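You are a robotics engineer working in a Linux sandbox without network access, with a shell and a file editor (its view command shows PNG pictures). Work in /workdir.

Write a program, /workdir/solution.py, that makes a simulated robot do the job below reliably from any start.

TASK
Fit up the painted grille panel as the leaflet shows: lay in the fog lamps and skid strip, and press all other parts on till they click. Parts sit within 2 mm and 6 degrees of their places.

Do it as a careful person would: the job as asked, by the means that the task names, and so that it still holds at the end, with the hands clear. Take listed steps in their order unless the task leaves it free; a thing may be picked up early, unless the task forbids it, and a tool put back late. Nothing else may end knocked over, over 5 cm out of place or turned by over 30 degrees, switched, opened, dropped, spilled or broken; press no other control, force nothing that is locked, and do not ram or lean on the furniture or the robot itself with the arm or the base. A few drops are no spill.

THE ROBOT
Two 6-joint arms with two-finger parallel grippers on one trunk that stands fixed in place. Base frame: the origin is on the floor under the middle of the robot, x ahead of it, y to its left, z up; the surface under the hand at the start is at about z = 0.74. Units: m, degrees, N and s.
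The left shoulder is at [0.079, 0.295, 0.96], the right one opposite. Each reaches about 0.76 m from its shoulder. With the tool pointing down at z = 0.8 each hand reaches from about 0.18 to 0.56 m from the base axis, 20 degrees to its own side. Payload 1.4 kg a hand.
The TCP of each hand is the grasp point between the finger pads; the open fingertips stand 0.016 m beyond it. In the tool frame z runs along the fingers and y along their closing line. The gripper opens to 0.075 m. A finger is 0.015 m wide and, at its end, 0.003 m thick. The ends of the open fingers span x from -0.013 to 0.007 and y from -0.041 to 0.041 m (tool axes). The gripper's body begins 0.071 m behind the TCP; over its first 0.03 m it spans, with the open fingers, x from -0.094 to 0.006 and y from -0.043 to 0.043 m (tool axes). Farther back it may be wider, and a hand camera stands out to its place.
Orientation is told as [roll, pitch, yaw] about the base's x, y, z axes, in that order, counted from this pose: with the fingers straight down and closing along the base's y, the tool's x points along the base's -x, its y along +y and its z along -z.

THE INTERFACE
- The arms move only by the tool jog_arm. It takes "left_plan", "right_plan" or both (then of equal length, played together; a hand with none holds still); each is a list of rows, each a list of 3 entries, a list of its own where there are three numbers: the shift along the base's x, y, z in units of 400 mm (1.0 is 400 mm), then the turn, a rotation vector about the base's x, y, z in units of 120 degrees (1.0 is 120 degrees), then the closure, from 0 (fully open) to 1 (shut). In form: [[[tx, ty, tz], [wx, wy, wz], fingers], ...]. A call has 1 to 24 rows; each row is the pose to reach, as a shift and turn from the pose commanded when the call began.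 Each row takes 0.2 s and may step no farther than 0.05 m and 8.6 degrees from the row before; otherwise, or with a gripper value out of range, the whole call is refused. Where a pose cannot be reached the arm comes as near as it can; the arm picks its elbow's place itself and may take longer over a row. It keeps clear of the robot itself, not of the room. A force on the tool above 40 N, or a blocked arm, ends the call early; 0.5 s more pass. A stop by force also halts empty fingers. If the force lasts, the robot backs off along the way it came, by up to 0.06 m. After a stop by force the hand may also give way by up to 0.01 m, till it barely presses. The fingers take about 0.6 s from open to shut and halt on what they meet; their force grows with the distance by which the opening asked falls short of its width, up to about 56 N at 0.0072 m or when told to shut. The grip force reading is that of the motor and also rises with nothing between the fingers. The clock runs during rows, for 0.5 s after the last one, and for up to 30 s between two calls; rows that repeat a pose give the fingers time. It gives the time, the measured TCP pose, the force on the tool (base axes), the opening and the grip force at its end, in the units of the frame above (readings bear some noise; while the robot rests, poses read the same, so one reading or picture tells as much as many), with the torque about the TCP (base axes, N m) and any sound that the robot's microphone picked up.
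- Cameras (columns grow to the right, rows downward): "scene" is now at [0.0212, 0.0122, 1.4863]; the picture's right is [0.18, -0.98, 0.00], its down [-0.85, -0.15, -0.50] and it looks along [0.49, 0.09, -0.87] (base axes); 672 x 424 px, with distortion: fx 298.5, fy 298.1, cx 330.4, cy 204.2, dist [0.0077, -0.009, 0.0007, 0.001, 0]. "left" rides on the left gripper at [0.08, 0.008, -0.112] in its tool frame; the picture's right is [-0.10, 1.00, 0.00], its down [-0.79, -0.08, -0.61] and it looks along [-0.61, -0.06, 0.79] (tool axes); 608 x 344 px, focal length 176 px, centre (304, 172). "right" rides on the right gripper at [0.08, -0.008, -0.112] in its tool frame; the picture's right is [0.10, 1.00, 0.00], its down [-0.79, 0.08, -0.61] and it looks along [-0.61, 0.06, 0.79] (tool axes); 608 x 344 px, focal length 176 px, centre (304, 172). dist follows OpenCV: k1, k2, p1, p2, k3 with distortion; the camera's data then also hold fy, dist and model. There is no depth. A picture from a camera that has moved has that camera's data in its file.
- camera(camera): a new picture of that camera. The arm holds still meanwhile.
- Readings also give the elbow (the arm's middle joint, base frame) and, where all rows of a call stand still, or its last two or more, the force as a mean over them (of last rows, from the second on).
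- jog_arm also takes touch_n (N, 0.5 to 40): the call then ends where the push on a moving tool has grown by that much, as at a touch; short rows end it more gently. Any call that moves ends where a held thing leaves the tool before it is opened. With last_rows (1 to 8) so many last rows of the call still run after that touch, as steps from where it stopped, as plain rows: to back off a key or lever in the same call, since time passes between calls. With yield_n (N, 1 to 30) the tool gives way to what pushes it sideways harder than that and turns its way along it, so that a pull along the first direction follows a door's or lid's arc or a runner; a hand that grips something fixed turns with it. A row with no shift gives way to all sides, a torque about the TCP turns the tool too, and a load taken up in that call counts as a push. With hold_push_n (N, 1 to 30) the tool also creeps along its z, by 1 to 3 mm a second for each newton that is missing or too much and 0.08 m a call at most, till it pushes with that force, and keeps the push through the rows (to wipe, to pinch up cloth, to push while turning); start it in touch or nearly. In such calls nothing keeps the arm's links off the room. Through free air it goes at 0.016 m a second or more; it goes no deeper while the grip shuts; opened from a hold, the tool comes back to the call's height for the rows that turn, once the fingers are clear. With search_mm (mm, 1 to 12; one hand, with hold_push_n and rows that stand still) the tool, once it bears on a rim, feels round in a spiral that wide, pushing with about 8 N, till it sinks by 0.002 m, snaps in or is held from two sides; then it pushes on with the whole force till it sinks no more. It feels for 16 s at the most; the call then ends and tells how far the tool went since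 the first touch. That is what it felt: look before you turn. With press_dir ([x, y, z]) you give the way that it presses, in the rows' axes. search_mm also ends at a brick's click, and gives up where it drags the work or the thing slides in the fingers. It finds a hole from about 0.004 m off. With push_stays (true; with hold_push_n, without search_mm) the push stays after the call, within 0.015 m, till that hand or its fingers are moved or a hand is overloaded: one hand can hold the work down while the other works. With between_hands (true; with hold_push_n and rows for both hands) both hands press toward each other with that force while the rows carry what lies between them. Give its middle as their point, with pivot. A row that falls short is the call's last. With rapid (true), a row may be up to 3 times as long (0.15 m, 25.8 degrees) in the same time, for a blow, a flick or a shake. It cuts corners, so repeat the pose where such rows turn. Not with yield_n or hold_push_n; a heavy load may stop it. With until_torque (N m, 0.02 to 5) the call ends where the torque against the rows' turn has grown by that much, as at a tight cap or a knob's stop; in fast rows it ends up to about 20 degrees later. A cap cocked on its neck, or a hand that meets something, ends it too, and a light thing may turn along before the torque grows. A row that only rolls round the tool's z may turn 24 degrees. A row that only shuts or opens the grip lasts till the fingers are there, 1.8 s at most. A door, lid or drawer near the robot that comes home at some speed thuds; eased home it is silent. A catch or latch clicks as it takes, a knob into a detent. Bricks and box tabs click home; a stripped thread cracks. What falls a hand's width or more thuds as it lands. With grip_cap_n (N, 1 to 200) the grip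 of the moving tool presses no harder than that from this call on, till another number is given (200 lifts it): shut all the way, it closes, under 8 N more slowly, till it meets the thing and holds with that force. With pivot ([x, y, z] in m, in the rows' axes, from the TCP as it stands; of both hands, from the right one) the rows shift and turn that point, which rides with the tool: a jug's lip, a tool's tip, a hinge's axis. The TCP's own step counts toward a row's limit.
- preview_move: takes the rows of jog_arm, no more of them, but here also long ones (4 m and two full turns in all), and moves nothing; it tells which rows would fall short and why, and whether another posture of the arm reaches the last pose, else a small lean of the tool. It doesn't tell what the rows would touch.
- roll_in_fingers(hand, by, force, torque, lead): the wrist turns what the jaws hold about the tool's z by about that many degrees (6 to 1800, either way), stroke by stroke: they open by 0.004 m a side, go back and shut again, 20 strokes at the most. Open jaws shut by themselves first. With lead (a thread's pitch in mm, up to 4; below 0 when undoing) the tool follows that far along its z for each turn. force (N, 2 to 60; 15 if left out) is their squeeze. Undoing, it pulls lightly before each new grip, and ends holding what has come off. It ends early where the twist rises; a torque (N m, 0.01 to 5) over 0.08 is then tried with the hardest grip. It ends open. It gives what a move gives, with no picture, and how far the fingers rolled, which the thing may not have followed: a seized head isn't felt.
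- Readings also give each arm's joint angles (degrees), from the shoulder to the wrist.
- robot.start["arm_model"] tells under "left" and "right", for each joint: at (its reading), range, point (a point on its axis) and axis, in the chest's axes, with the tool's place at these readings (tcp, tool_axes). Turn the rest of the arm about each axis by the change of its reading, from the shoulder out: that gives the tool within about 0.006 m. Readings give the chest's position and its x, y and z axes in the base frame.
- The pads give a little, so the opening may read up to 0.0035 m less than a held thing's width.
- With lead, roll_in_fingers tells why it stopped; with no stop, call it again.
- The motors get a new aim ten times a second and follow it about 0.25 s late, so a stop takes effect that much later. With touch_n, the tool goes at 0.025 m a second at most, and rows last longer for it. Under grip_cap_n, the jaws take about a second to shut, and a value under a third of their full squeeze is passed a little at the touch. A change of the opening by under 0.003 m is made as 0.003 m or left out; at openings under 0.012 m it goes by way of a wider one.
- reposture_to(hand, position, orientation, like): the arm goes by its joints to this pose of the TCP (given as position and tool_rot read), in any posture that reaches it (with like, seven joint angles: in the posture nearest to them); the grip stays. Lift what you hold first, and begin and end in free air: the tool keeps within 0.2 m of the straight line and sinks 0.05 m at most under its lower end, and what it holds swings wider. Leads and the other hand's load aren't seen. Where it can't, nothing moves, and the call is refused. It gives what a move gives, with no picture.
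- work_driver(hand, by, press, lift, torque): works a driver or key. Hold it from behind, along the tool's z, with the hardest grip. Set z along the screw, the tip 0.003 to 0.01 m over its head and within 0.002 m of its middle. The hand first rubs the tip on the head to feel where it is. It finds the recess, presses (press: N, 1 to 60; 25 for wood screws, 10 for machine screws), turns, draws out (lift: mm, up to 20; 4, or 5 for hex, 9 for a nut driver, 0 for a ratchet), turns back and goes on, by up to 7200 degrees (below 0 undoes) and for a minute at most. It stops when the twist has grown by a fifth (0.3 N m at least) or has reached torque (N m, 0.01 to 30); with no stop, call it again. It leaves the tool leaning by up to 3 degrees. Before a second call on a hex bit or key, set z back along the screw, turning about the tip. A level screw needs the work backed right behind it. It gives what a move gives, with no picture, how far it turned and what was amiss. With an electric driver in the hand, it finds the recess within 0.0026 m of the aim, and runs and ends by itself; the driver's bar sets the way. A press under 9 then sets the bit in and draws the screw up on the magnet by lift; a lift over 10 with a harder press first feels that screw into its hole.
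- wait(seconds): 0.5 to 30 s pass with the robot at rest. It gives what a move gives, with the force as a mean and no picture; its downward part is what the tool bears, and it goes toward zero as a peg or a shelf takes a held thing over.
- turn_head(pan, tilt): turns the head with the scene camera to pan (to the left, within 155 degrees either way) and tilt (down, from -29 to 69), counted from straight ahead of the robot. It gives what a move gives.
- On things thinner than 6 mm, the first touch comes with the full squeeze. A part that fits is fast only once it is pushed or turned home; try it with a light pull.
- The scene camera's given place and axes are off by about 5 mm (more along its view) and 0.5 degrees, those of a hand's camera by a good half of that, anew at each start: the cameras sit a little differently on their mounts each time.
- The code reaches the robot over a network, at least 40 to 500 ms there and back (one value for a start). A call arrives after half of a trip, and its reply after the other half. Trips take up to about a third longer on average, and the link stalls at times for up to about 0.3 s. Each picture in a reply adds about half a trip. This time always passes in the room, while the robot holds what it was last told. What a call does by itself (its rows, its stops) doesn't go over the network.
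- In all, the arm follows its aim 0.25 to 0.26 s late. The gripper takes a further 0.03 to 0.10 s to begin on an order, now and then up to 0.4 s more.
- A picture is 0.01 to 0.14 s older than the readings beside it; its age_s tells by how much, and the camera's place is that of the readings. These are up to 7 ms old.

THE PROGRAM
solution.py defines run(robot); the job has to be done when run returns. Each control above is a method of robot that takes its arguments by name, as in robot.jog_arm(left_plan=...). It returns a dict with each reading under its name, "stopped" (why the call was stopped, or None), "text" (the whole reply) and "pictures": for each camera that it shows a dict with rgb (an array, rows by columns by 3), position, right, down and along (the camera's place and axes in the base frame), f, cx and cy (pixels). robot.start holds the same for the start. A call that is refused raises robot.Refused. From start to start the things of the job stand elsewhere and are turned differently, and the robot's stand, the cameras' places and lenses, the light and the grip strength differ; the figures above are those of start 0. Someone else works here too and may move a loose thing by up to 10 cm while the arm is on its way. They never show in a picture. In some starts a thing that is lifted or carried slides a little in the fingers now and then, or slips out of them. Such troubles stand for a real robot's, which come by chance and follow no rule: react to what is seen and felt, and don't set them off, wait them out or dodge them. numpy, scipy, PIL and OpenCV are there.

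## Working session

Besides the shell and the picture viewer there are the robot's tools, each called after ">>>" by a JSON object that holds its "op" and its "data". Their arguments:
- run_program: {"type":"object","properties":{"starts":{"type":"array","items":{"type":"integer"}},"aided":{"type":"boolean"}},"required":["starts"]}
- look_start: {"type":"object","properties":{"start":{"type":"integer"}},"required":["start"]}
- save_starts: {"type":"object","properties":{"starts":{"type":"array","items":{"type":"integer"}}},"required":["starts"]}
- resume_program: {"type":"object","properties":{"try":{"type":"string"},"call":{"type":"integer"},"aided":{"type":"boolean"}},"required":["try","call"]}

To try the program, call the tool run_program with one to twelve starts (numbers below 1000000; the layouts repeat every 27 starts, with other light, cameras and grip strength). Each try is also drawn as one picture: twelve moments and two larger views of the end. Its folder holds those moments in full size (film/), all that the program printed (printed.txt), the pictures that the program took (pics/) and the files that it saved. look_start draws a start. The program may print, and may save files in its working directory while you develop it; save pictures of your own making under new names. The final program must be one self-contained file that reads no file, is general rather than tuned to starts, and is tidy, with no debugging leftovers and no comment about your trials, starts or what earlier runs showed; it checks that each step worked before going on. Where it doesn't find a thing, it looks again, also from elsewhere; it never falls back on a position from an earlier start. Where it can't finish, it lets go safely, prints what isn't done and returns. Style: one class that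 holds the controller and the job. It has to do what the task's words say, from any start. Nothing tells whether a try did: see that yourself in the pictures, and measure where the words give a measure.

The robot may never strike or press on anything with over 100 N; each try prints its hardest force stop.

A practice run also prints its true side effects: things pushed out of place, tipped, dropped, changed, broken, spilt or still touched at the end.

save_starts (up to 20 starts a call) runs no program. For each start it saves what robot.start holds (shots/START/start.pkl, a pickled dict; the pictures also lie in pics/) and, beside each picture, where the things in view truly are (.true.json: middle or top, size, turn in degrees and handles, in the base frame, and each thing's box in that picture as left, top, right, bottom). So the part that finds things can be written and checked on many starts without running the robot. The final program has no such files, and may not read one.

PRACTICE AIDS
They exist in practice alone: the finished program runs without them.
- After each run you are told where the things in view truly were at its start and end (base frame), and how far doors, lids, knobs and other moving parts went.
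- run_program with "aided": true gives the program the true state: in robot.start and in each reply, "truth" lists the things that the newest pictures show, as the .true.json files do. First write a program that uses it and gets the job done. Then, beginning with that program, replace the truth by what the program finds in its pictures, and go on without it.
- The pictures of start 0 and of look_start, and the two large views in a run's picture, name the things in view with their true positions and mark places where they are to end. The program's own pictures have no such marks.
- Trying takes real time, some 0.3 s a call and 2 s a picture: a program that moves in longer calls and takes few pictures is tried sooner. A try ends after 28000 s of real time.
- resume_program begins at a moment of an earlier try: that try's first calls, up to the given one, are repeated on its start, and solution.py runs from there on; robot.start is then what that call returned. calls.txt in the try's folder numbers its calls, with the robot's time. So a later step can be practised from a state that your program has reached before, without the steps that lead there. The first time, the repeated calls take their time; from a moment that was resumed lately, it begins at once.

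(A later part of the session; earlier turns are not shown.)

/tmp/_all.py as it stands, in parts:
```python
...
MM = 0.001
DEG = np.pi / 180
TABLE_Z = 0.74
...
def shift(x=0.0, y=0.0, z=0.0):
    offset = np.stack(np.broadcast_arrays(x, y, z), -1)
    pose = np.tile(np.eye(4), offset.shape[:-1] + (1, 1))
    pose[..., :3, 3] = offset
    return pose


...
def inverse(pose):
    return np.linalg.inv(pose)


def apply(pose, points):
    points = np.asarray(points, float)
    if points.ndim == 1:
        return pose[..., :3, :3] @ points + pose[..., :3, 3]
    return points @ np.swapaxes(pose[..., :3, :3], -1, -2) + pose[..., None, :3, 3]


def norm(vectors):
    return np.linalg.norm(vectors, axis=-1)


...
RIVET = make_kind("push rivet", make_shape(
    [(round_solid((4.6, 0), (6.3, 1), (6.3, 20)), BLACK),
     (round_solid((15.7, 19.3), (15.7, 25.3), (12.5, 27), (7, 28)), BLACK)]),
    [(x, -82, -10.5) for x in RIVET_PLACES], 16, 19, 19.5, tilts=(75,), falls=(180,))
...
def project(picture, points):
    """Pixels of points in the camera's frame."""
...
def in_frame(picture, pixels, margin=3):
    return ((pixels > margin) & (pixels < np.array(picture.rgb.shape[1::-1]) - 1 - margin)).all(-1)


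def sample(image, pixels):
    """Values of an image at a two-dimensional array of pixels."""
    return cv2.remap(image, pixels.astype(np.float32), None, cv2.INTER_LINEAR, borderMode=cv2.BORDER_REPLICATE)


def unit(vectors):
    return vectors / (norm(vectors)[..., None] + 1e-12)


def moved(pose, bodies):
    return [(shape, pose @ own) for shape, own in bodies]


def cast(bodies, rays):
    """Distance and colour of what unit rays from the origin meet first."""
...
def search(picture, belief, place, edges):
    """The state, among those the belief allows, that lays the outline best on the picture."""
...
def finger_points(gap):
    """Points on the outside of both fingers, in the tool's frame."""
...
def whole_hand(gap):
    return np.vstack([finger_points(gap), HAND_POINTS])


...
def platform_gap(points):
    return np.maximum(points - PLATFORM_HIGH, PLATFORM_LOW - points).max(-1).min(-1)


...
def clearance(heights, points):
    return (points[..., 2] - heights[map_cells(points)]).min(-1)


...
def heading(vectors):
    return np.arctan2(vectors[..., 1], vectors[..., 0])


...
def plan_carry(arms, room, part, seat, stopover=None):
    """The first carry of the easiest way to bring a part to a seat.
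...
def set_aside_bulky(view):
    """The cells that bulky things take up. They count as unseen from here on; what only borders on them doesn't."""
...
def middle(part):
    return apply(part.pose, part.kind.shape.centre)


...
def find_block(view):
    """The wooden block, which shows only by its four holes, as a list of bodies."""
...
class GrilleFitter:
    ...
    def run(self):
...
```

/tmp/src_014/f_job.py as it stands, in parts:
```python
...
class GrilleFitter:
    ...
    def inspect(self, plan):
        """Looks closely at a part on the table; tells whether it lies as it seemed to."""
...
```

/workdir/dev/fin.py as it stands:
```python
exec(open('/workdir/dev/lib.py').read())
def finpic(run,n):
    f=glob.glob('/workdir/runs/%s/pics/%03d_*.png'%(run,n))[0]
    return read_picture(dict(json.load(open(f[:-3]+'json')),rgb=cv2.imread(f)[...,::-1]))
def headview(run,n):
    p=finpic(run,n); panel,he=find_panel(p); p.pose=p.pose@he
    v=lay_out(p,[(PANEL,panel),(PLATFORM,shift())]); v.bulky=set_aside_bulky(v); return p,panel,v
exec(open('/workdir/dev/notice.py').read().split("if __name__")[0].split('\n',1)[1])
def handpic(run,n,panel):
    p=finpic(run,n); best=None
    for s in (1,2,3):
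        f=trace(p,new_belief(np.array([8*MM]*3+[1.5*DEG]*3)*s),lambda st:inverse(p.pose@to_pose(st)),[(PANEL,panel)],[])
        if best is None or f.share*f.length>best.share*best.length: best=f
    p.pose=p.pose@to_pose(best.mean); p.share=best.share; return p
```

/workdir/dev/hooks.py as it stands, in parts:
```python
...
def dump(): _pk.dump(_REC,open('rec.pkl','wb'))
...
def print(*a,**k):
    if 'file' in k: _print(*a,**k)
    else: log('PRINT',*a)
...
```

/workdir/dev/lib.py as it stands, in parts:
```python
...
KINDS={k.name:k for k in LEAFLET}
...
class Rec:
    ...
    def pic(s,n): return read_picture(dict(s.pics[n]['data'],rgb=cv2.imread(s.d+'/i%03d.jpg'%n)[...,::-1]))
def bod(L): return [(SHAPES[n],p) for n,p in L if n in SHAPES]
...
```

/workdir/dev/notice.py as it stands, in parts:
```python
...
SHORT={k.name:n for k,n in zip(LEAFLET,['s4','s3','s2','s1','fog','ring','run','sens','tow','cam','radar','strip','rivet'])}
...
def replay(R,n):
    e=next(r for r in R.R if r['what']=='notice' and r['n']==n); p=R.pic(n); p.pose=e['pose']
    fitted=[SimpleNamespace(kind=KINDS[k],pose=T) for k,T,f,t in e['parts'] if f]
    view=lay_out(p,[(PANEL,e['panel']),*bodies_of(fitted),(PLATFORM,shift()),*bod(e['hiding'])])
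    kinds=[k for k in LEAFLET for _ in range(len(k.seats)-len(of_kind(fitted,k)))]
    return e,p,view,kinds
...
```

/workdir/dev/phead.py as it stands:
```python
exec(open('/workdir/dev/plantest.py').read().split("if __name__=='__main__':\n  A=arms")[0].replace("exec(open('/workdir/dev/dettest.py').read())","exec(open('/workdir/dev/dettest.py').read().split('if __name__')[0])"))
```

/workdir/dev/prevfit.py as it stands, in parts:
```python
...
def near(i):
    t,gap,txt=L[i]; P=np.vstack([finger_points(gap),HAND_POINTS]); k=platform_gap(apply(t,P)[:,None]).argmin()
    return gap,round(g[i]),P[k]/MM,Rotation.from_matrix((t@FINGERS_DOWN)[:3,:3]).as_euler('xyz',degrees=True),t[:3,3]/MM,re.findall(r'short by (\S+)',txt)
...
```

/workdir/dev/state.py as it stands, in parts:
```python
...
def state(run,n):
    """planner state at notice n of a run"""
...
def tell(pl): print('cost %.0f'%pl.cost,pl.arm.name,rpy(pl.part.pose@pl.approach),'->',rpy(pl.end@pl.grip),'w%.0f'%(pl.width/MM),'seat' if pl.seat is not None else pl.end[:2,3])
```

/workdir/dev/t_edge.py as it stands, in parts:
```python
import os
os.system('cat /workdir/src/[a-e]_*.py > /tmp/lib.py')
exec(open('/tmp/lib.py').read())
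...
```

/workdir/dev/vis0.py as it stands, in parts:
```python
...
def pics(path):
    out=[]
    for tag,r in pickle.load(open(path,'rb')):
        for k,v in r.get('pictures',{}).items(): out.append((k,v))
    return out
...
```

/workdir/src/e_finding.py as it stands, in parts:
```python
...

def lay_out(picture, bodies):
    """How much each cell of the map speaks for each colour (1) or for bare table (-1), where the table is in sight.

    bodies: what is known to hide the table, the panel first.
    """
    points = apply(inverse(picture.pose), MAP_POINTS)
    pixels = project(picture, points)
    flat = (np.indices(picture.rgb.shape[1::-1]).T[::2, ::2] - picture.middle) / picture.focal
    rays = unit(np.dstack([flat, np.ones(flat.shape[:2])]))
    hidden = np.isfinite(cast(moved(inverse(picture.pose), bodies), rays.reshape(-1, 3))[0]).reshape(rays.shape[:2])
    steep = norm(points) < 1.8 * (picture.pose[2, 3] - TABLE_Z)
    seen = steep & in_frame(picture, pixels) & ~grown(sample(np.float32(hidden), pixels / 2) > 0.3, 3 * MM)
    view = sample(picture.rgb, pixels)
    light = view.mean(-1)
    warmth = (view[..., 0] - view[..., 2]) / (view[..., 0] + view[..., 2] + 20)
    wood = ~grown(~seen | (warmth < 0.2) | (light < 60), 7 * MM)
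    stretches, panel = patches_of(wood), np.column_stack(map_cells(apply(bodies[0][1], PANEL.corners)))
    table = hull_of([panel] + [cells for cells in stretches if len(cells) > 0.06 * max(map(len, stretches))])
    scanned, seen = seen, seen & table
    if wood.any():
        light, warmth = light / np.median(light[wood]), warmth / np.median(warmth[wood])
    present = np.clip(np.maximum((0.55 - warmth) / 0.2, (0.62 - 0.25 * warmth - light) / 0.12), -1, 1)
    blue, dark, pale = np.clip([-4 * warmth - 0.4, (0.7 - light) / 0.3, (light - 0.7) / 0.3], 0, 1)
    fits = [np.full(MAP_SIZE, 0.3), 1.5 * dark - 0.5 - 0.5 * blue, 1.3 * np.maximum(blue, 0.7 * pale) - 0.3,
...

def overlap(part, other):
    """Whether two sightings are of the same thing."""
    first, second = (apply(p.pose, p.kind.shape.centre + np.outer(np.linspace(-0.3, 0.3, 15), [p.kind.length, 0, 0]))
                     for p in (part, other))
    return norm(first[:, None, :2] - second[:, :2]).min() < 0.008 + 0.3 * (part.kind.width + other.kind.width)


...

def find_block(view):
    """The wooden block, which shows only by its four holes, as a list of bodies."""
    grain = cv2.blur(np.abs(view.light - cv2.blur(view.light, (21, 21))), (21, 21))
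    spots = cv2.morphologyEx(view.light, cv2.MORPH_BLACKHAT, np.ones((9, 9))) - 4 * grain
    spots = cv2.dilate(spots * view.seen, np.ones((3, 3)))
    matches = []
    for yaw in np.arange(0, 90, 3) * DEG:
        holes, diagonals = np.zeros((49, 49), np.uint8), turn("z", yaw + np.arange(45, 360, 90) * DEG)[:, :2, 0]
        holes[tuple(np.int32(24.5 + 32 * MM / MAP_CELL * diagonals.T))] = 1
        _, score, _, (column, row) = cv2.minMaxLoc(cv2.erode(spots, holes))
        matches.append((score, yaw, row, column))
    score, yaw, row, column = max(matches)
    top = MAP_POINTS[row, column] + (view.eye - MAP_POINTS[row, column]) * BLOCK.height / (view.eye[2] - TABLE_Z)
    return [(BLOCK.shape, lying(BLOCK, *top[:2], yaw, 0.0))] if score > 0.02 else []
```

View /workdir/v/a.png

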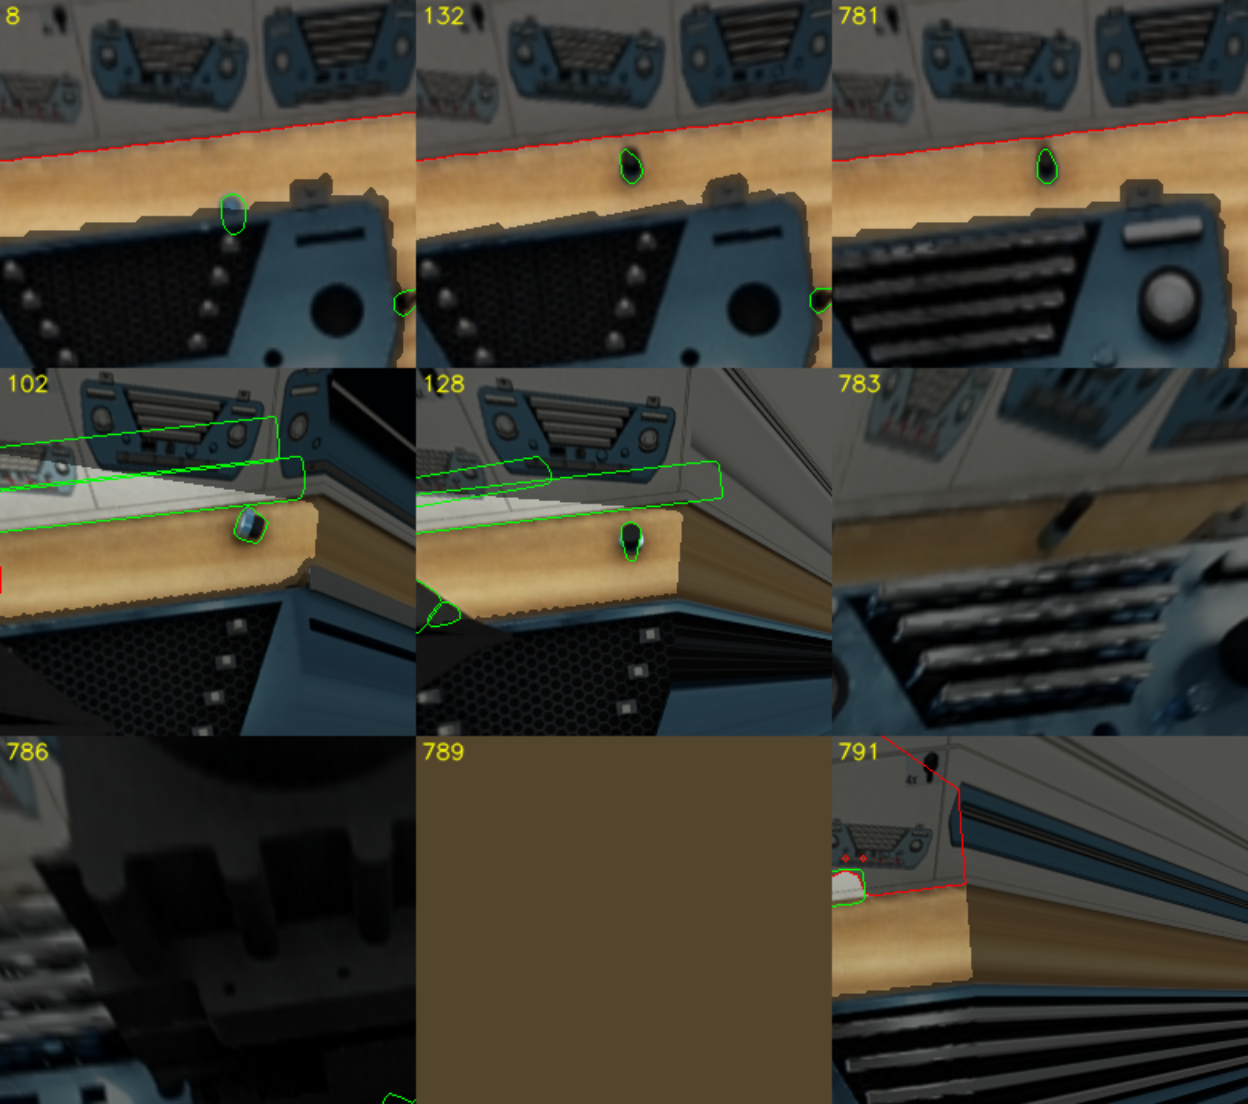

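```bash
cd /workdir && cat > dev/shoves.py <<'EOF'
import glob,re
for f in sorted(glob.glob('/workdir/runs/0[34]*/log.txt')):
    L=[l.rstrip() for l in open(f) if re.search(r'PLAN|picked|Trouble|sight #',l)]
    st=int(f.split('start')[1].split('/')[0]); i=0
    while i<len(L):
        j=i
        while j+1<len(L) and 'PLAN' in L[j] and 'PLAN' in L[j+1]: j+=1
        if j>i:
            s=[re.search(r'PLAN (\S+) (\S)\S+ cost (\S+) at \[(.*?)\] \[(.*?)\]',l).groups() for l in L[i:j+1]]
            nxt=next((l for l in L[j+1:] if 'sight #' not in l),'')
            print(f.split('/')[3][:3],st,st%27,s[0][0],' > '.join('%s%s(%s)'%(a[1],a[2],','.join('%.0f'%float(x) for x in a[3].split())) for a in s),'|',nxt[12:60].split('#')[0])
        i=j+1
EOF
python3 dev/shoves.py; for d in runs/0[234]*; do s=${d##*start}; if [ $((s%27)) = 16 ] && [ -f $d/log.txt ]; then echo "== $d"; grep -E "PLAN rivet|Trouble|Not done" $d/log.txt | grep -E "at \[ ?(1|2[0-4])|Trouble|Not done" | cut -c13-120 | head -8; fi; done
```

```text
030 1021 22 s3 r182(465,-63) > l187(466,-86) > r192(465,-54) > l182(464,-34) > l270(462,-8) |  picked 
033 1026 0 s1 l228(368,75) > l228(366,96) > l163(364,124) > l164(362,148) > l227(362,166) | PRINT Trouble: the fingers don't get round the s
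033 1026 0 s1 l228(362,165) > l227(358,190) | PRINT Trouble: no shortest chrome slat is in sig
033 1029 3 sens l292(690,6) > l170(684,38) |  picked 
033 1048 22 ring l439(759,118) > l366(744,123) > l105(736,162) |  picked 
033 1048 22 s3 l197(465,-62) > l196(466,-93) > l127(466,-134) > r80(442,-176) | PRINT Trouble: the long chrome slat isn't where 
033 1048 22 s4 r229(471,-180) > r52(402,99) |  picked 
033 1048 22 s3 r184(471,-189) > r72(472,-225) | PRINT Trouble: the fingers missed the long chrom
033 1048 22 s3 r85(471,-224) > r60(464,-171) | PRINT Trouble: the long chrome slat isn't where 
033 1048 22 s3 r119(466,-172) > r81(462,-130) > r88(468,-202) > r81(462,-135) > r84(465,-178) | PRINT Trouble: the fingers missed the long chrom
034 238 22 ring l529(760,118) > l138(738,144) |  picked 
034 246 3 sens l308(692,2) > r161(684,-30) > r160(698,-69) > r69(675,-104) |  picked 
034 265 22 ring l526(752,122) > l239(738,126) |  picked 
034 273 3 sens l306(705,-2) > r91(688,-38) |  picked 
034 292 22 ring l490(754,116) > l138(741,153) |  picked 
034 300 3 sens l301(693,6) > l89(674,44) |  picked 
034 327 3 sens l299(692,-8) > r220(692,-36) > r70(663,-92) |  picked 
035 1083 3 sens l294(696,2) > r94(680,-34) |  picked 
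035 1089 9 ring linf(770,368) > l69(710,358) |  picked 
035 1102 22 ring l497(752,117) > l136(736,154) |  picked 
035 1104 24 sens l128(628,44) > l109(618,104) |  picked 
036 1129 22 ring l494(754,110) > l101(740,144) |  picked 
036 1131 24 sens l136(656,3) > l87(660,52) |  picked 
042 2055 3 sens l305(698,2) > r144(682,-33) > r153(699,-58) > r71(684,-118) |  picked 
042 2069 17 rivet r235(780,-257) > r177(764,-283) |  picked 
042 2074 22 ring l499(760,118) > l140(746,156) |  picked 
== runs/020_start70
PRINT Trouble: the longest chrome slat doesn't go in.
PRINT Trouble: the running lamp doesn't go in.
PRINT Trouble: the fingers missed the running lamp.
PRINT Trouble: no running lamp is in sight.
PRINT Trouble: no running lamp is in sight.
PRINT Trouble: no running lamp is in sight.
PRINT Trouble: no running lamp is in sight.
PRINT Trouble: no running lamp is in sight.
== runs/023_start178
PLAN rivet right cost 159 at [ 210.8 -278.7] [ -4  17 -37] -> [-4 17 76] w20 STOP [ 262.7 -119.1] #182 
PLAN rivet right cost 244 at [ 168.3 -330.7] [ 27 -10  92] -> [ -3 -15  93] w20 STOP [ 262.7 -119.1] #194 
PRINT Trouble: the right arm was held up (out of reach).
PLAN rivet right cost 268 at [ 168.2 -330.7] [ 25 -11  91] -> [ -4 -16  57] w20 STOP [ 371.2 -322.2] #195 
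PRINT Trouble: the right arm was held up (out of reach).
PLAN rivet right cost 283 at [ 168.7 -330.5] [-29   3 -76] -> [  0   2 -38] w18 STOP [ 335.3 -285.3] #196 
PRINT Trouble: the right arm was held up (out of reach).
PLAN rivet right cost 291 at [ 171.  -331.8] [26 -8 92] -> [ -3 -10  84] w19 STOP [262.5 -79.3] #197 
== runs/025_start178
== runs/026_start178
== runs/027_start205
PRINT Trouble: the right arm was held up (stopped in row 4 (right hand): the held thing left the tool; the c
PLAN rivet right cost 156 at [ 213.6 -271.9] [ -2  20 -35] -> [ -2  20 -69] w19 STOP [ 389.4 -387.4] #191 
PRINT Trouble: the fingers missed the push rivet.
PLAN rivet right cost 199 at [ 216.4 -267.7] [ 2 25 35] -> [  2  25 -68] w19 STOP [ 319.  -434.9] #193 
PRINT Trouble: the fingers don't get round the push rivet.
PLAN rivet right cost 191 at [ 215.4 -264.5] [-2 27 28] -> [-2 27 93] w19 STOP [262.5 -79.3] #197 
PLAN rivet right cost 243 at [ 173.8 -324.4] [-25  10 -81] -> [  4   9 -81] w18 STOP [ 285.6 -195. ] #211 
PRINT Trouble: the fingers don't get round the push rivet.
== runs/028_start205
PRINT Trouble: the parking sensor isn't where it was seen.
PLAN rivet right cost 165 at [ 214.1 -272. ] [ -2  20 -35] -> [ -2  20 -75] w21 STOP [ 389.4 -387.4] #189 
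PLAN rivet right cost 239 at [ 173.5 -324.4] [-26   9 -83] -> [ 4 10 90] w18 STOP [ 266.5 -218.3] #201 
== runs/030_start1015
PRINT Trouble: the running lamp isn't where it was seen.
PLAN rivet right cost 178 at [ 212.6 -267.5] [-14  15 -31] -> [  1  19 -60] w19 STOP [ 343.6 -260.6] #194 
PLAN rivet right cost 267 at [ 173.9 -322.8] [-26  11 -85] -> [  3  12 105] w18 STOP [301.3  -7.1] #207 
== runs/033_start1042
PRINT Trouble: the parking sensor isn't where it was seen.
PLAN rivet right cost 169 at [ 212.6 -272. ] [ -2  19 -38] -> [ -2  19 -77] w21 STOP [ 389.4 -387.4] #189 
PLAN rivet right cost 236 at [ 172.8 -326.1] [-23  12 -78] -> [   6   11 -113] w17 STOP [ 371.2 -322.2] #201
== runs/035_start1096
PRINT Trouble: the short chrome slat isn't where it was seen.
PLAN rivet right cost 174 at [ 216.6 -273.4] [-12  15 -40] -> [  3  20 -99] w20 STOP [ 319.  -434.9] #202 
PRINT Trouble: the right arm was held up (stopped in row 7 (right hand): the held thing left the tool; the c
PLAN rivet right cost 260 at [ 176.5 -327.4] [-28  -3 -75] -> [  1  -4 -83] w18 STOP [ 285.6 -195. ] #210 
== runs/042_start2068
PLAN rivet right cost 327 at [ 170.5 -328.9] [28 -5 84] -> [  0 -12  86] w22 STOP [ 262.7 -119.1] #191 
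PRINT Trouble: the push rivet doesn't go in.
PLAN rivet right cost 184 at [ 212.6 -276.5] [ -4  24 -40] -> [ -4  24 -80] w22 STOP [ 389.4 -387.4] #225 
PRINT Trouble: the fingers missed the push rivet.
PLAN rivet right cost 210 at [ 212.3 -274.2] [ -8  17 -46] -> [   5   23 -108] w22 STOP [ 319.  -434.9] #227
== runs/045_start3013
PLAN rivet right cost 181 at [ 221.4 -272.5] [ -5  22 -40] -> [ -5  22 -97] w21 STOP [ 392.8 -328.6] #195 
PRINT Trouble: the fingers missed the push rivet.
PLAN rivet right cost 228 at [ 228.  -267.4] [ 1 22 28] -> [  1  22 -72] w21 STOP [ 266.5 -218.3] #197 
PLAN rivet right cost 308 at [ 179.6 -326.4] [-22  18 -70] -> [  -6   17 -113] w18 STOP [ 371.2 -322.2] #210
PRINT Trouble: the fingers don't get round the push rivet.
PLAN rivet right cost 443 at [ 180.8 -325.5] [-35 -12 -83] -> [ -5 -14  98] w20 STOP [294.8 -95.7] #214 
PRINT Trouble: the push rivet isn't where it was seen.
PRINT Trouble: no push rivet is in sight.
```

```bash
cd /workdir && nproc && cat > dev/blocks.py <<'EOF'
exec(open('/workdir/dev/fin.py').read())
import inspect
exec(inspect.getsource(find_block).replace('def find_block','def fb').replace("if score > 0.02 else []",", score"))
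from multiprocessing import Pool
cv2.setNumThreads(1)
def one(run):
    R=Rec(run); out=[]; ref=None; neg=[]
    for e in [r for r in R.R if r['what']=='notice']:
        e,p,v,k=replay(R,e['n']); set_aside_bulky(v); b,s=fb(v); T=b[0][1]
        if ref is None: ref=T; out.append('head(%.0f,%.0f)%.2f'%(*T[:2,3]*1e3,s)); continue
        d=(T-ref)[:2,3]*1e3
        if norm(d)<40: out.append('#%d%s(%.0f,%.0f,%.0f)%.2f'%(e['n'],R.pics[e['n']]['cam'][0],*d,((heading(T[:,0])-heading(ref[:,0]))/DEG+45)%90-45,s))
        else: neg.append((round(s,3),e['n']))
    return run[:3]+' '+run[9:]+' '+' '.join(out)+' NEG '+str(sorted(neg)[-2:])
runs=sys.argv[1:]
with Pool(4) as P:
    for l in P.imap(one,runs): print(l,flush=True)
EOF
OMP_NUM_THREADS=1 OPENBLAS_NUM_THREADS=1 python3 dev/blocks.py 045_start3013 035_start1096 033_start1042 030_start1015 $(ls runs | grep ^042)
```

```text
2
045 3013 head(260,-325)0.38 #25r(-0,-2,0)0.49 #34r(1,-3,-3)0.38 #113r(1,0,0)0.42 #197r(0,-4,-3)0.52 #201l(1,-6,0)0.12 #210r(1,-5,-3)0.51 #214r(-15,-1,-3)0.45 #217r(-11,0,0)0.28 #218s(-10,-2,3)0.40 #219r(-10,-2,0)0.52 #226r(-12,-3,0)0.18 #229s(-10,2,3)0.39 #230l(-10,-2,0)0.48 #235r(-11,-2,0)0.40 #240s(-12,-1,0)0.34 #242r(-10,1,0)0.42 #243r(-10,-0,0)0.51 #251s(-10,-3,0)0.35 #254r(-10,3,0)0.25 NEG [(-0.0, 260), (0.0, 261)]
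035 1096 head(255,-326)0.50 #16r(2,-2,-3)0.52 #29r(2,-1,-3)0.49 #117r(2,0,0)0.25 #143r(1,-0,-3)0.18 #193r(-1,-0,0)0.34 #210r(4,-1,-3)0.55 #223r(5,-2,-3)0.45 NEG [(-0.0, 206), (0.0, 214)]
033 1042 head(252,-326)0.45 #25r(0,-0,-3)0.52 #34r(1,-1,0)0.34 #37r(0,0,-3)0.53 #161r(0,2,0)0.26 #171r(-1,2,-3)0.08 #205r(2,-3,-3)0.23 NEG [(0.0, 201), (0.005, 152)]
030 1015 head(253,-322)0.50 #25r(1,-0,0)0.54 #34r(-0,-1,-3)0.46 #105s(-3,0,0)0.48 #120r(-0,-0,0)0.44 #146r(-1,-0,0)0.40 #185r(-2,-0,0)0.46 #198r(0,1,0)0.19 #207r(2,1,-3)0.56 NEG [(-0.0, 194), (0.0, 211)]
042 2043 head(357,-258)0.31 #17s(0,1,0)0.25 #25l(1,0,0)0.50 #26s(0,1,0)0.31 #44l(2,1,0)0.32 #53l(2,1,0)0.47 #57l(1,1,0)0.33 #128r(-2,3,0)0.37 #158r(3,3,0)0.43 #167r(-1,1,0)0.29 #209r(1,4,0)0.28 #213r(1,4,0)0.25 NEG [(-0.0, 222), (-0.0, 226)]
042 2052 head(351,-246)0.40 #30l(-2,-1,0)0.48 #121r(0,1,0)0.38 #148r(-2,1,0)0.26 #165r(1,0,0)0.37 #176r(2,-1,0)0.46 #185r(0,3,0)0.30 NEG [(-0.0, 203), (0.0, 207)]
042 2055 head(411,-335)0.49 #16r(-4,0,0)0.08 #27r(-2,0,-6)0.38 #29r(-1,-0,-6)0.38 #30r(-0,0,0)0.42 #139r(-1,-0,0)0.42 #174r(1,3,0)0.19 #195r(-3,1,0)0.13 #226r(-1,1,0)0.27 NEG [(-0.0, 217), (-0.0, 230)]
042 2063 head(349,-163)0.33 #41l(-1,-4,3)0.40 #50l(-0,-3,3)0.26 #52l(1,-1,3)0.26 #125r(1,-1,3)0.40 #143l(-0,-1,3)0.34 #170r(1,4,3)0.34 #200r(-1,-3,3)0.35 #213l(1,-2,3)0.48 NEG [(-0.0, 191), (-0.0, 209)]
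042 2064 head(286,-271)0.50 #16s(-1,0,0)0.48 #17r(0,0,-6)0.54 #48l(-1,-0,0)0.57 #202r(1,1,-6)0.01 #206l(-3,-1,0)0.37 NEG [(-0.0, 215), (-0.0, 219)]
042 2068 head(250,-329)0.50 #25r(2,-1,0)0.52 #34r(1,-1,-3)0.46 #191r(1,-0,0)0.55 #225r(2,-2,-3)0.13 NEG [(-0.0, 227), (-0.0, 231)]
042 2069 head(344,-272)0.49 #18r(-1,2,0)0.30 #30l(0,-2,0)0.35 #105r(1,-1,0)0.36 #124r(0,2,0)0.18 #133r(-0,1,0)0.16 #142r(-3,-0,0)0.13 #184r(1,0,0)0.20 #202r(-0,1,0)0.20 NEG [(-0.0, 193), (0.0, 206)]
042 2070 head(362,-265)0.52 #23s(0,0,0)0.52 #42l(2,0,-6)0.43 #120r(2,1,-6)0.37 #138r(-0,1,-6)0.46 #159r(-3,-0,-6)0.32 #205l(0,2,-6)0.24 #214r(2,0,-6)0.10 NEG [(0.0, 192), (0.0, 201)]
042 2074 head(439,-426)0.47 #49r(-0,-2,0)0.49 #152r(-0,-2,0)0.44 #161r(1,-3,0)0.25 #170r(-1,-0,-3)0.32 #174r(1,-2,0)0.32 #192r(4,-2,0)0.32 #204r(-0,-1,0)0.00 #243r(-0,-1,-3)0.32 NEG [(-0.0, 234), (-0.0, 247)]
042 2075 head(322,-294)0.46 #37r(1,-0,0)0.48 #121r(-1,-1,0)0.34 #198r(-0,2,0)0.23 #218l(1,-1,0)0.54 NEG [(-0.0, 236), (-0.0, 240)]
042 2076 head(382,-218)0.45 #42l(0,-0,0)0.54 #109r(-0,-0,0)0.54 #133r(-5,5,0)0.44 #142r(-2,-0,0)0.41 #151r(-1,-1,-6)0.32 #155r(0,4,0)0.50 #190l(0,-1,0)0.59 #210r(-2,0,0)0.47 #236r(-1,-0,0)0.35 NEG [(-0.0, 227), (0.0, 240)]
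042 2078 head(340,-397)0.44 #33r(-1,-2,0)0.43 #44r(-0,-2,0)0.50 #154r(1,0,0)0.14 #167r(-1,1,0)0.30 #176r(-3,1,0)0.13 NEG [(-0.0, 206), (-0.0, 215)]
```

```bash
cd /workdir && cat > /tmp/t.py <<'EOF'
exec(open('/workdir/dev/state.py').read())
import sys
ims=[]
run='045_start3013'
for n,xy in ((195,(.21,-.27)),(210,(.18,-.34))):
    s=state(run,n); part=s.near(*xy); seat=s.panel@RIVET.seats[0]
    for dx in (0,.015,.03,.04):
        b0=s.blocks; s.blocks=moved(shift(dx),b0); room=s.room(part); pl=plan_carry(s.arms,room,part,seat); g=part.pose@pl.approach
        print(n,dx,end=' '); tell(pl); print('     clear',[round(clearance(room.fine,apply(g,finger_points(pl.width+k*MM)))*1e3) for k in (2,7,13,22)],'plat %.0f'%(platform_gap(apply(g,whole_hand(pl.width+.01)))*1e3), 'mid',middle(part)[:2], 'yaw %.0f'%(heading(part.pose[:,0])/DEG)); s.blocks=b0
ims=[cv2.imread(f'/workdir/runs/{run}/i{n:03d}.jpg')[:260,130:480] for n in (195,196,197,210,211,212,213,214)]
cv2.imwrite('/workdir/v/a.png',np.vstack([np.hstack(ims[:4]),np.hstack(ims[4:])]))
EOF
python3 /tmp/t.py
```

```text
195 0 cost 155 right [ -1  21 -35] -> [ -1  21 -92] w20 [ 0.39 -0.33]
     clear [3, 3, 3, 9] plat 20 mid [ 0.21 -0.27] yaw -107
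195 0.015 cost 131 right [ -1  22 -19] -> [-1 22 93] w16 [ 0.26 -0.12]
     clear [1, 1, 1, 1] plat 19 mid [ 0.21 -0.27] yaw -107
195 0.03 cost 86 right [  0  21 -17] -> [ 0 21 89] w16 [ 0.28 -0.05]
     clear [11, 11, 11, 11] plat 15 mid [ 0.21 -0.27] yaw -107
195 0.04 cost 86 right [  0  21 -17] -> [ 0 21 89] w16 [ 0.28 -0.05]
     clear [11, 20, 20, 20] plat 15 mid [ 0.21 -0.27] yaw -107
210 0 cost 189 right [-17  22 -74] -> [ -1  23 -81] w17 [ 0.26 -0.12]
     clear [3, 2, -4, -15] plat 12 mid [ 0.18 -0.34] yaw 21
210 0.015 cost 163 right [-14  23 -67] -> [  1  21 -74] w18 [ 0.26 -0.12]
     clear [16, 16, 7, 6] plat 11 mid [ 0.18 -0.34] yaw 21
210 0.03 cost 152 right [ -1  27 -46] -> [ -1  27 110] w22 [ 0.3  -0.07]
     clear [28, 28, 28, 28] plat 10 mid [ 0.18 -0.34] yaw 21
210 0.04 cost 152 right [ -1  27 -46] -> [ -1  27 110] w22 [ 0.3  -0.07]
     clear [43, 43, 43, 28] plat 10 mid [ 0.18 -0.34] yaw 21
```

View /workdir/v/a.png

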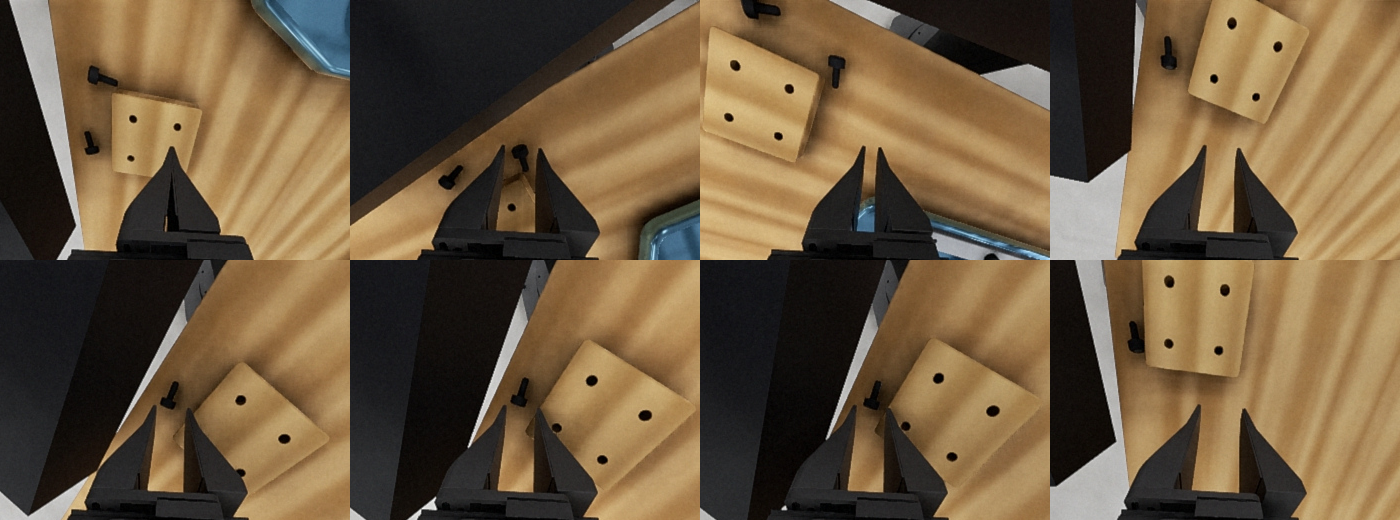

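```bash
cd /workdir && cat > dev/nearblock.py <<'EOF'
exec(open('/workdir/dev/fin.py').read())
for d in sorted(glob.glob('/workdir/runs/0[34]*/rec.pkl')):
    run=d.split('/')[3]
    if run[:3] not in ('033','035','036','037','039','040','041','042','045'): continue
    R=Rec(run); N=[r for r in R.R if r['what']=='notice']
    if not N: continue
    e,p,v,k=replay(R,N[0]['n']); set_aside_bulky(v); b=find_block(v)
    if not b: print(run,'no block'); continue
    L=[l.rstrip() for l in open(R.d+'/log.txt') if re.search(r'PLAN|picked|Trouble|felt.*False',l)]
    for i,l in enumerate(L):
        m=re.search(r'PLAN (\S+) (\S)\S+ cost (\S+) at \[(.*?)\] \[(.*?)\]',l)
        if not m: continue
        q=apply(inverse(b[0][1]),[*[float(x)/1e3 for x in m[4].split()],0])[:2]; gap=norm(np.maximum(np.abs(q)-.045,0))*1e3
        nxt=L[i+1][12:70].split('#')[0] if i+1<len(L) else ''
        if gap<50 and (float(m[3])>70 or 'picked' not in nxt): print(run[:3],int(run[9:])%27,m[1],m[2],m[3],'gap %.0f'%gap,m[4],'[',m[5],']',nxt)
EOF
python3 dev/nearblock.py; ls runs/044_start3022/pics/*.png | xargs -n1 basename | sed 's/.png//; s/_left/l/; s/_right/r/; s/_scene/S/' | sort -n | tail -55 | tr '\n' ' '
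```

```text
033 24 cam r 91 gap 44  335.2 -310.3 [    0   38 -128 ]  picked 
033 9 radar r 19 gap 40  366.  -403.5 [    0  -36 -110 ] PRINT Trouble: the radar cover isn't where it was seen.
033 12 rivet r 142 gap 28  210.1 -249.  [  1 11 85 ]  picked 
033 16 rivet r 169 gap 7  212.6 -272.  [  -2  19 -38 ]   felt 2.7 False
033 16 rivet r 236 gap 35  172.8 -326.1 [ -23  12 -78 ]  picked 
035 3 cam r 100 gap 34  340.3 -387.3 [    0   38 -140 ]  picked 
035 5 rivet r 30 gap 34  381.7 -433.5 [   0 -35 -93 ] PRINT Trouble: the push rivet isn't where it was seen.
035 12 rivet r 138 gap 29  216.3 -244.5 [ 16  1 84 ]  picked 
035 16 rivet r 174 gap 6  216.6 -273.4 [ -12  15 -40 ]  picked 
035 16 rivet r 260 gap 34  176.5 -327.4 [ -28  -3 -75 ]  picked 
035 25 rivet r 29 gap 36  216.5 -444.2 [   0  35 -79 ]   felt 14.8 False
035 25 rivet r 69 gap 39  214.2 -442.9 [   0  35 -76 ]   felt 13.9 False
035 25 rivet r 89 gap 39  214.  -441.4 [   0   3 -75 ]  picked 
036 14 cam r 91 gap 34  354.5 -265.  [   0  38 105 ]  picked 
036 15 rivet r 98 gap 16  370.2 -414.1 [   0  11 -54 ]  picked 
036 18 rivet r 135 gap 17  290.4 -268.5 [   -1    0 -111 ]  picked 
042 18 rivet r 124 gap 14  295.1 -267.  [    0    0 -107 ]  picked 
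042 3 cam r 113 gap 32  341.3 -387.  [    0   38 -146 ]  picked 
042 12 rivet r 142 gap 29  209.2 -256.5 [ 15  1 84 ]  picked 
042 16 rivet r 327 gap 34  170.5 -328.9 [ 28 -5 84 ]  picked 
042 16 rivet r 184 gap 5  212.6 -276.5 [  -4  24 -40 ] PRINT Trouble: the fingers missed the push rivet.
042 16 rivet r 210 gap 8  212.3 -274.2 [  -8  17 -46 ]  picked 
045 16 rivet r 181 gap 5  221.4 -272.5 [  -5  22 -40 ] PRINT Trouble: the fingers missed the push rivet.
045 16 rivet r 228 gap 10  228.  -267.4 [  1 22 28 ]  picked 
045 16 rivet r 308 gap 35  179.6 -326.4 [ -22  18 -70 ]   felt 15.6 False
045 16 rivet r 443 gap 34  180.8 -325.5 [ -35 -12 -83 ]   felt 10.4 False
779r 781r 785r 787r 789r 791r 794r 797r 801r 804r 807r 811r 813r 817r 819r 825r 834r 838r 841r 844r 848r 850r 854r 856r 862r 870r 874r 877r 881r 886r 888r 892r 894r 899r 908r 912r 916r 920r 928r 932r 936r 940r 947r 950r 953r 963r 970r 973r 976r 982r 985r 987r 991r 993r 998r 
```

```bash
cd /workdir && cat dev/ed.py; cat > /tmp/e.py <<'EOF'
exec(open('/workdir/dev/ed.py').read())
EOF
python3 - <<'EOF'
import re
def sub(f,a,b):
    s=open('/workdir/src/'+f).read(); assert s.count(a)==1,(f,a,s.count(a)); open('/workdir/src/'+f,'w').write(s.replace(a,b))
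sub('e_finding.py','''def lay_out(picture, bodies):''','''def warmth_of(colours):
    """How much redder than blue colours are. The table's wood is, and no part is."""
    return (colours[..., 0] - colours[..., 2]) / (colours[..., 0] + colours[..., 2] + 20)


def lay_out(picture, bodies):''')
sub('e_finding.py','''    light = view.mean(-1)
    warmth = (view[..., 0] - view[..., 2]) / (view[..., 0] + view[..., 2] + 20)
''','''    light, warmth = view.mean(-1), warmth_of(view)
''')
sub('e_finding.py','''def overlap(part, other):''','''def lengthwise_error(picture, part, others):
    """How far, at least, a long part lies along itself from where it is thought to be. Its sides don't show that."""
    half = round(part.kind.length / 2 / MM)
    line = np.outer(np.arange(-half - 40, half + 40), [MM, 0, 0]) + [0, 0, part.kind.height]
    points = apply(inverse(picture.pose) @ part.pose, line)
    pixels = project(picture, points)
    seen = in_frame(picture, pixels) & np.isinf(cast(others, unit(points))[0])
    seen &= norm(points) < 2 * (picture.pose[2, 3] - TABLE_Z)
    covered = np.clip((0.18 - warmth_of(sample(picture.rgb, pixels[None])[0])) / 0.05, -1, 1) * seen
    scores = np.convolve(covered, np.ones(2 * half), "valid")
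    return (scores.max() - scores[40]) * MM


def overlap(part, other):''')
EOF
cat > dev/lengthwise.py <<'EOF'
exec(open('/workdir/dev/fin.py').read())
rows=[]
for d in sorted(glob.glob('/workdir/runs/0[34]*/rec.pkl')):
    run=d.split('/')[3]
    if run[:3] not in ('033','035','036','042','045'): continue
    R=Rec(run); L=[l.rstrip() for l in open(R.d+'/log.txt') if re.search(r'PLAN|sight #|picked|Trouble',l)]
    for a,b in zip(L,L[1:]):
        m=re.search(r'PLAN (s\d|strip) ',a); n=re.search(r'sight #(\d+)',b)
        if not(m and n): continue
        n=int(n[1]); f=[f for f in R.fits if f['n']==n and SHORT.get(f['name'])==m[1]]
        if not f: continue
        f=f[0]; k=KINDS[f['name']]; T=f['T'] if f['share']>.4 and f['surprise']<8*f['share'] else f['T0']
        p=R.pic(n); p.pose=shift(z=TABLE_Z)@inverse(T); s=np.sign(p.pose[0,3])
        e=[lengthwise_error(p,SimpleNamespace(kind=k,pose=shift(s*dx,0,TABLE_Z)),bod(f['others']))/MM for dx in (0,.02,-.02,.055,-.055)]
        rows.append((run,n,m[1],e,b.split('true-ref')[-1] if 'true-ref' in b else '',f['share']))
pickle.dump(rows,open('/tmp/rows.pkl','wb'))
for kind in ('s','strip'):
    E=np.array([r[3] for r in rows if (r[2]=='strip')==(kind=='strip')])
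    print(kind,len(E),'pct',np.percentile(E,[2,10,50,90,98],axis=0).T.round(1).tolist(),'>8:',(E>8).mean(0).round(2))
for r in rows:
    if r[3][0]>6: print(r[0],r[1],r[2],np.round(r[3]),r[4],'%.2f'%r[5])
EOF
python3 dev/lengthwise.py
```

```text
def edit(p,*pairs):
    p='/workdir/'+p; s=open(p).read()
    for a,b in pairs:
        assert s.count(a)==1,(a,s.count(a))
        s=s.replace(a,b)
    open(p,'w').write(s)
def swap(p,first,after,new):
    p='/workdir/'+p; s=open(p).read(); a=s.index(first); b=s.index(after,a+1) if after else len(s)
    open(p,'w').write(s[:a]+new+s[b:])
s 267 pct [[0.0, 0.0, 1.0, 4.0, 29.4], [5.0, 12.3, 20.0, 33.8, 40.0], [17.0, 19.0, 22.0, 39.9, 42.0], [0.0, 10.2, 40.0, 57.4, 80.0], [22.0, 40.0, 40.0, 57.4, 78.1]] >8: [0.04 0.94 0.99 0.92 0.99]
strip 60 pct [[0.0, 0.0, 0.0, 0.0, 2.4], [0.0, 0.0, 0.0, 20.0, 22.4], [0.0, 0.0, 0.0, 0.0, 2.3], [0.0, 0.0, 14.5, 40.0, 40.0], [0.0, 0.0, 0.0, 12.1, 18.8]] >8: [0.   0.22 0.02 0.58 0.15]
033_start1037 48 s1 [20. 40. 29. 40. 40.]  [91. 52.  0.] yaw -111 tilt 0 0.00
035_start1096 39 s2 [34. 40. 21. 40. 40.]  [-88.5 -38.5   0. ] yaw -143 tilt 0 0.00
036_start1112 72 s2 [11. 43. 18. 40. 40.]  [-6.4 14.3  0. ] yaw 79 tilt 0 0.46
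036_start1118 24 s4 [40. 40. 40. 29. 40.]  [ 14. -53.   0.] yaw -93 tilt 0 0.06
036_start1125 51 s2 [32. 40. 37. 40. 40.]  [-18.5 -63.5   0. ] yaw 94 tilt 0 0.00
036_start1128 26 s4 [40. 34. 40. 40. 40.]  [28. -9.  0.] yaw -82 tilt 0 0.00
036_start1129 23 s3 [40. 47. 40. 32. 40.]  [-0.7 72.5  0. ] yaw 93 tilt 0 0.55
042_start2043 67 s1 [24. 40. 40. 40. 40.]  [ 36. -88.   0.] yaw -74 tilt 0 0.31
042_start2052 54 s1 [13. 29. 26.  4. 18.]  [ 77.5 -12.5   0. ] yaw 168 tilt 0 0.19
042_start2063 51 s2 [33. 40. 40. 40. 40.]  [52.5 85.   0. ] yaw -88 tilt 0 0.00
```

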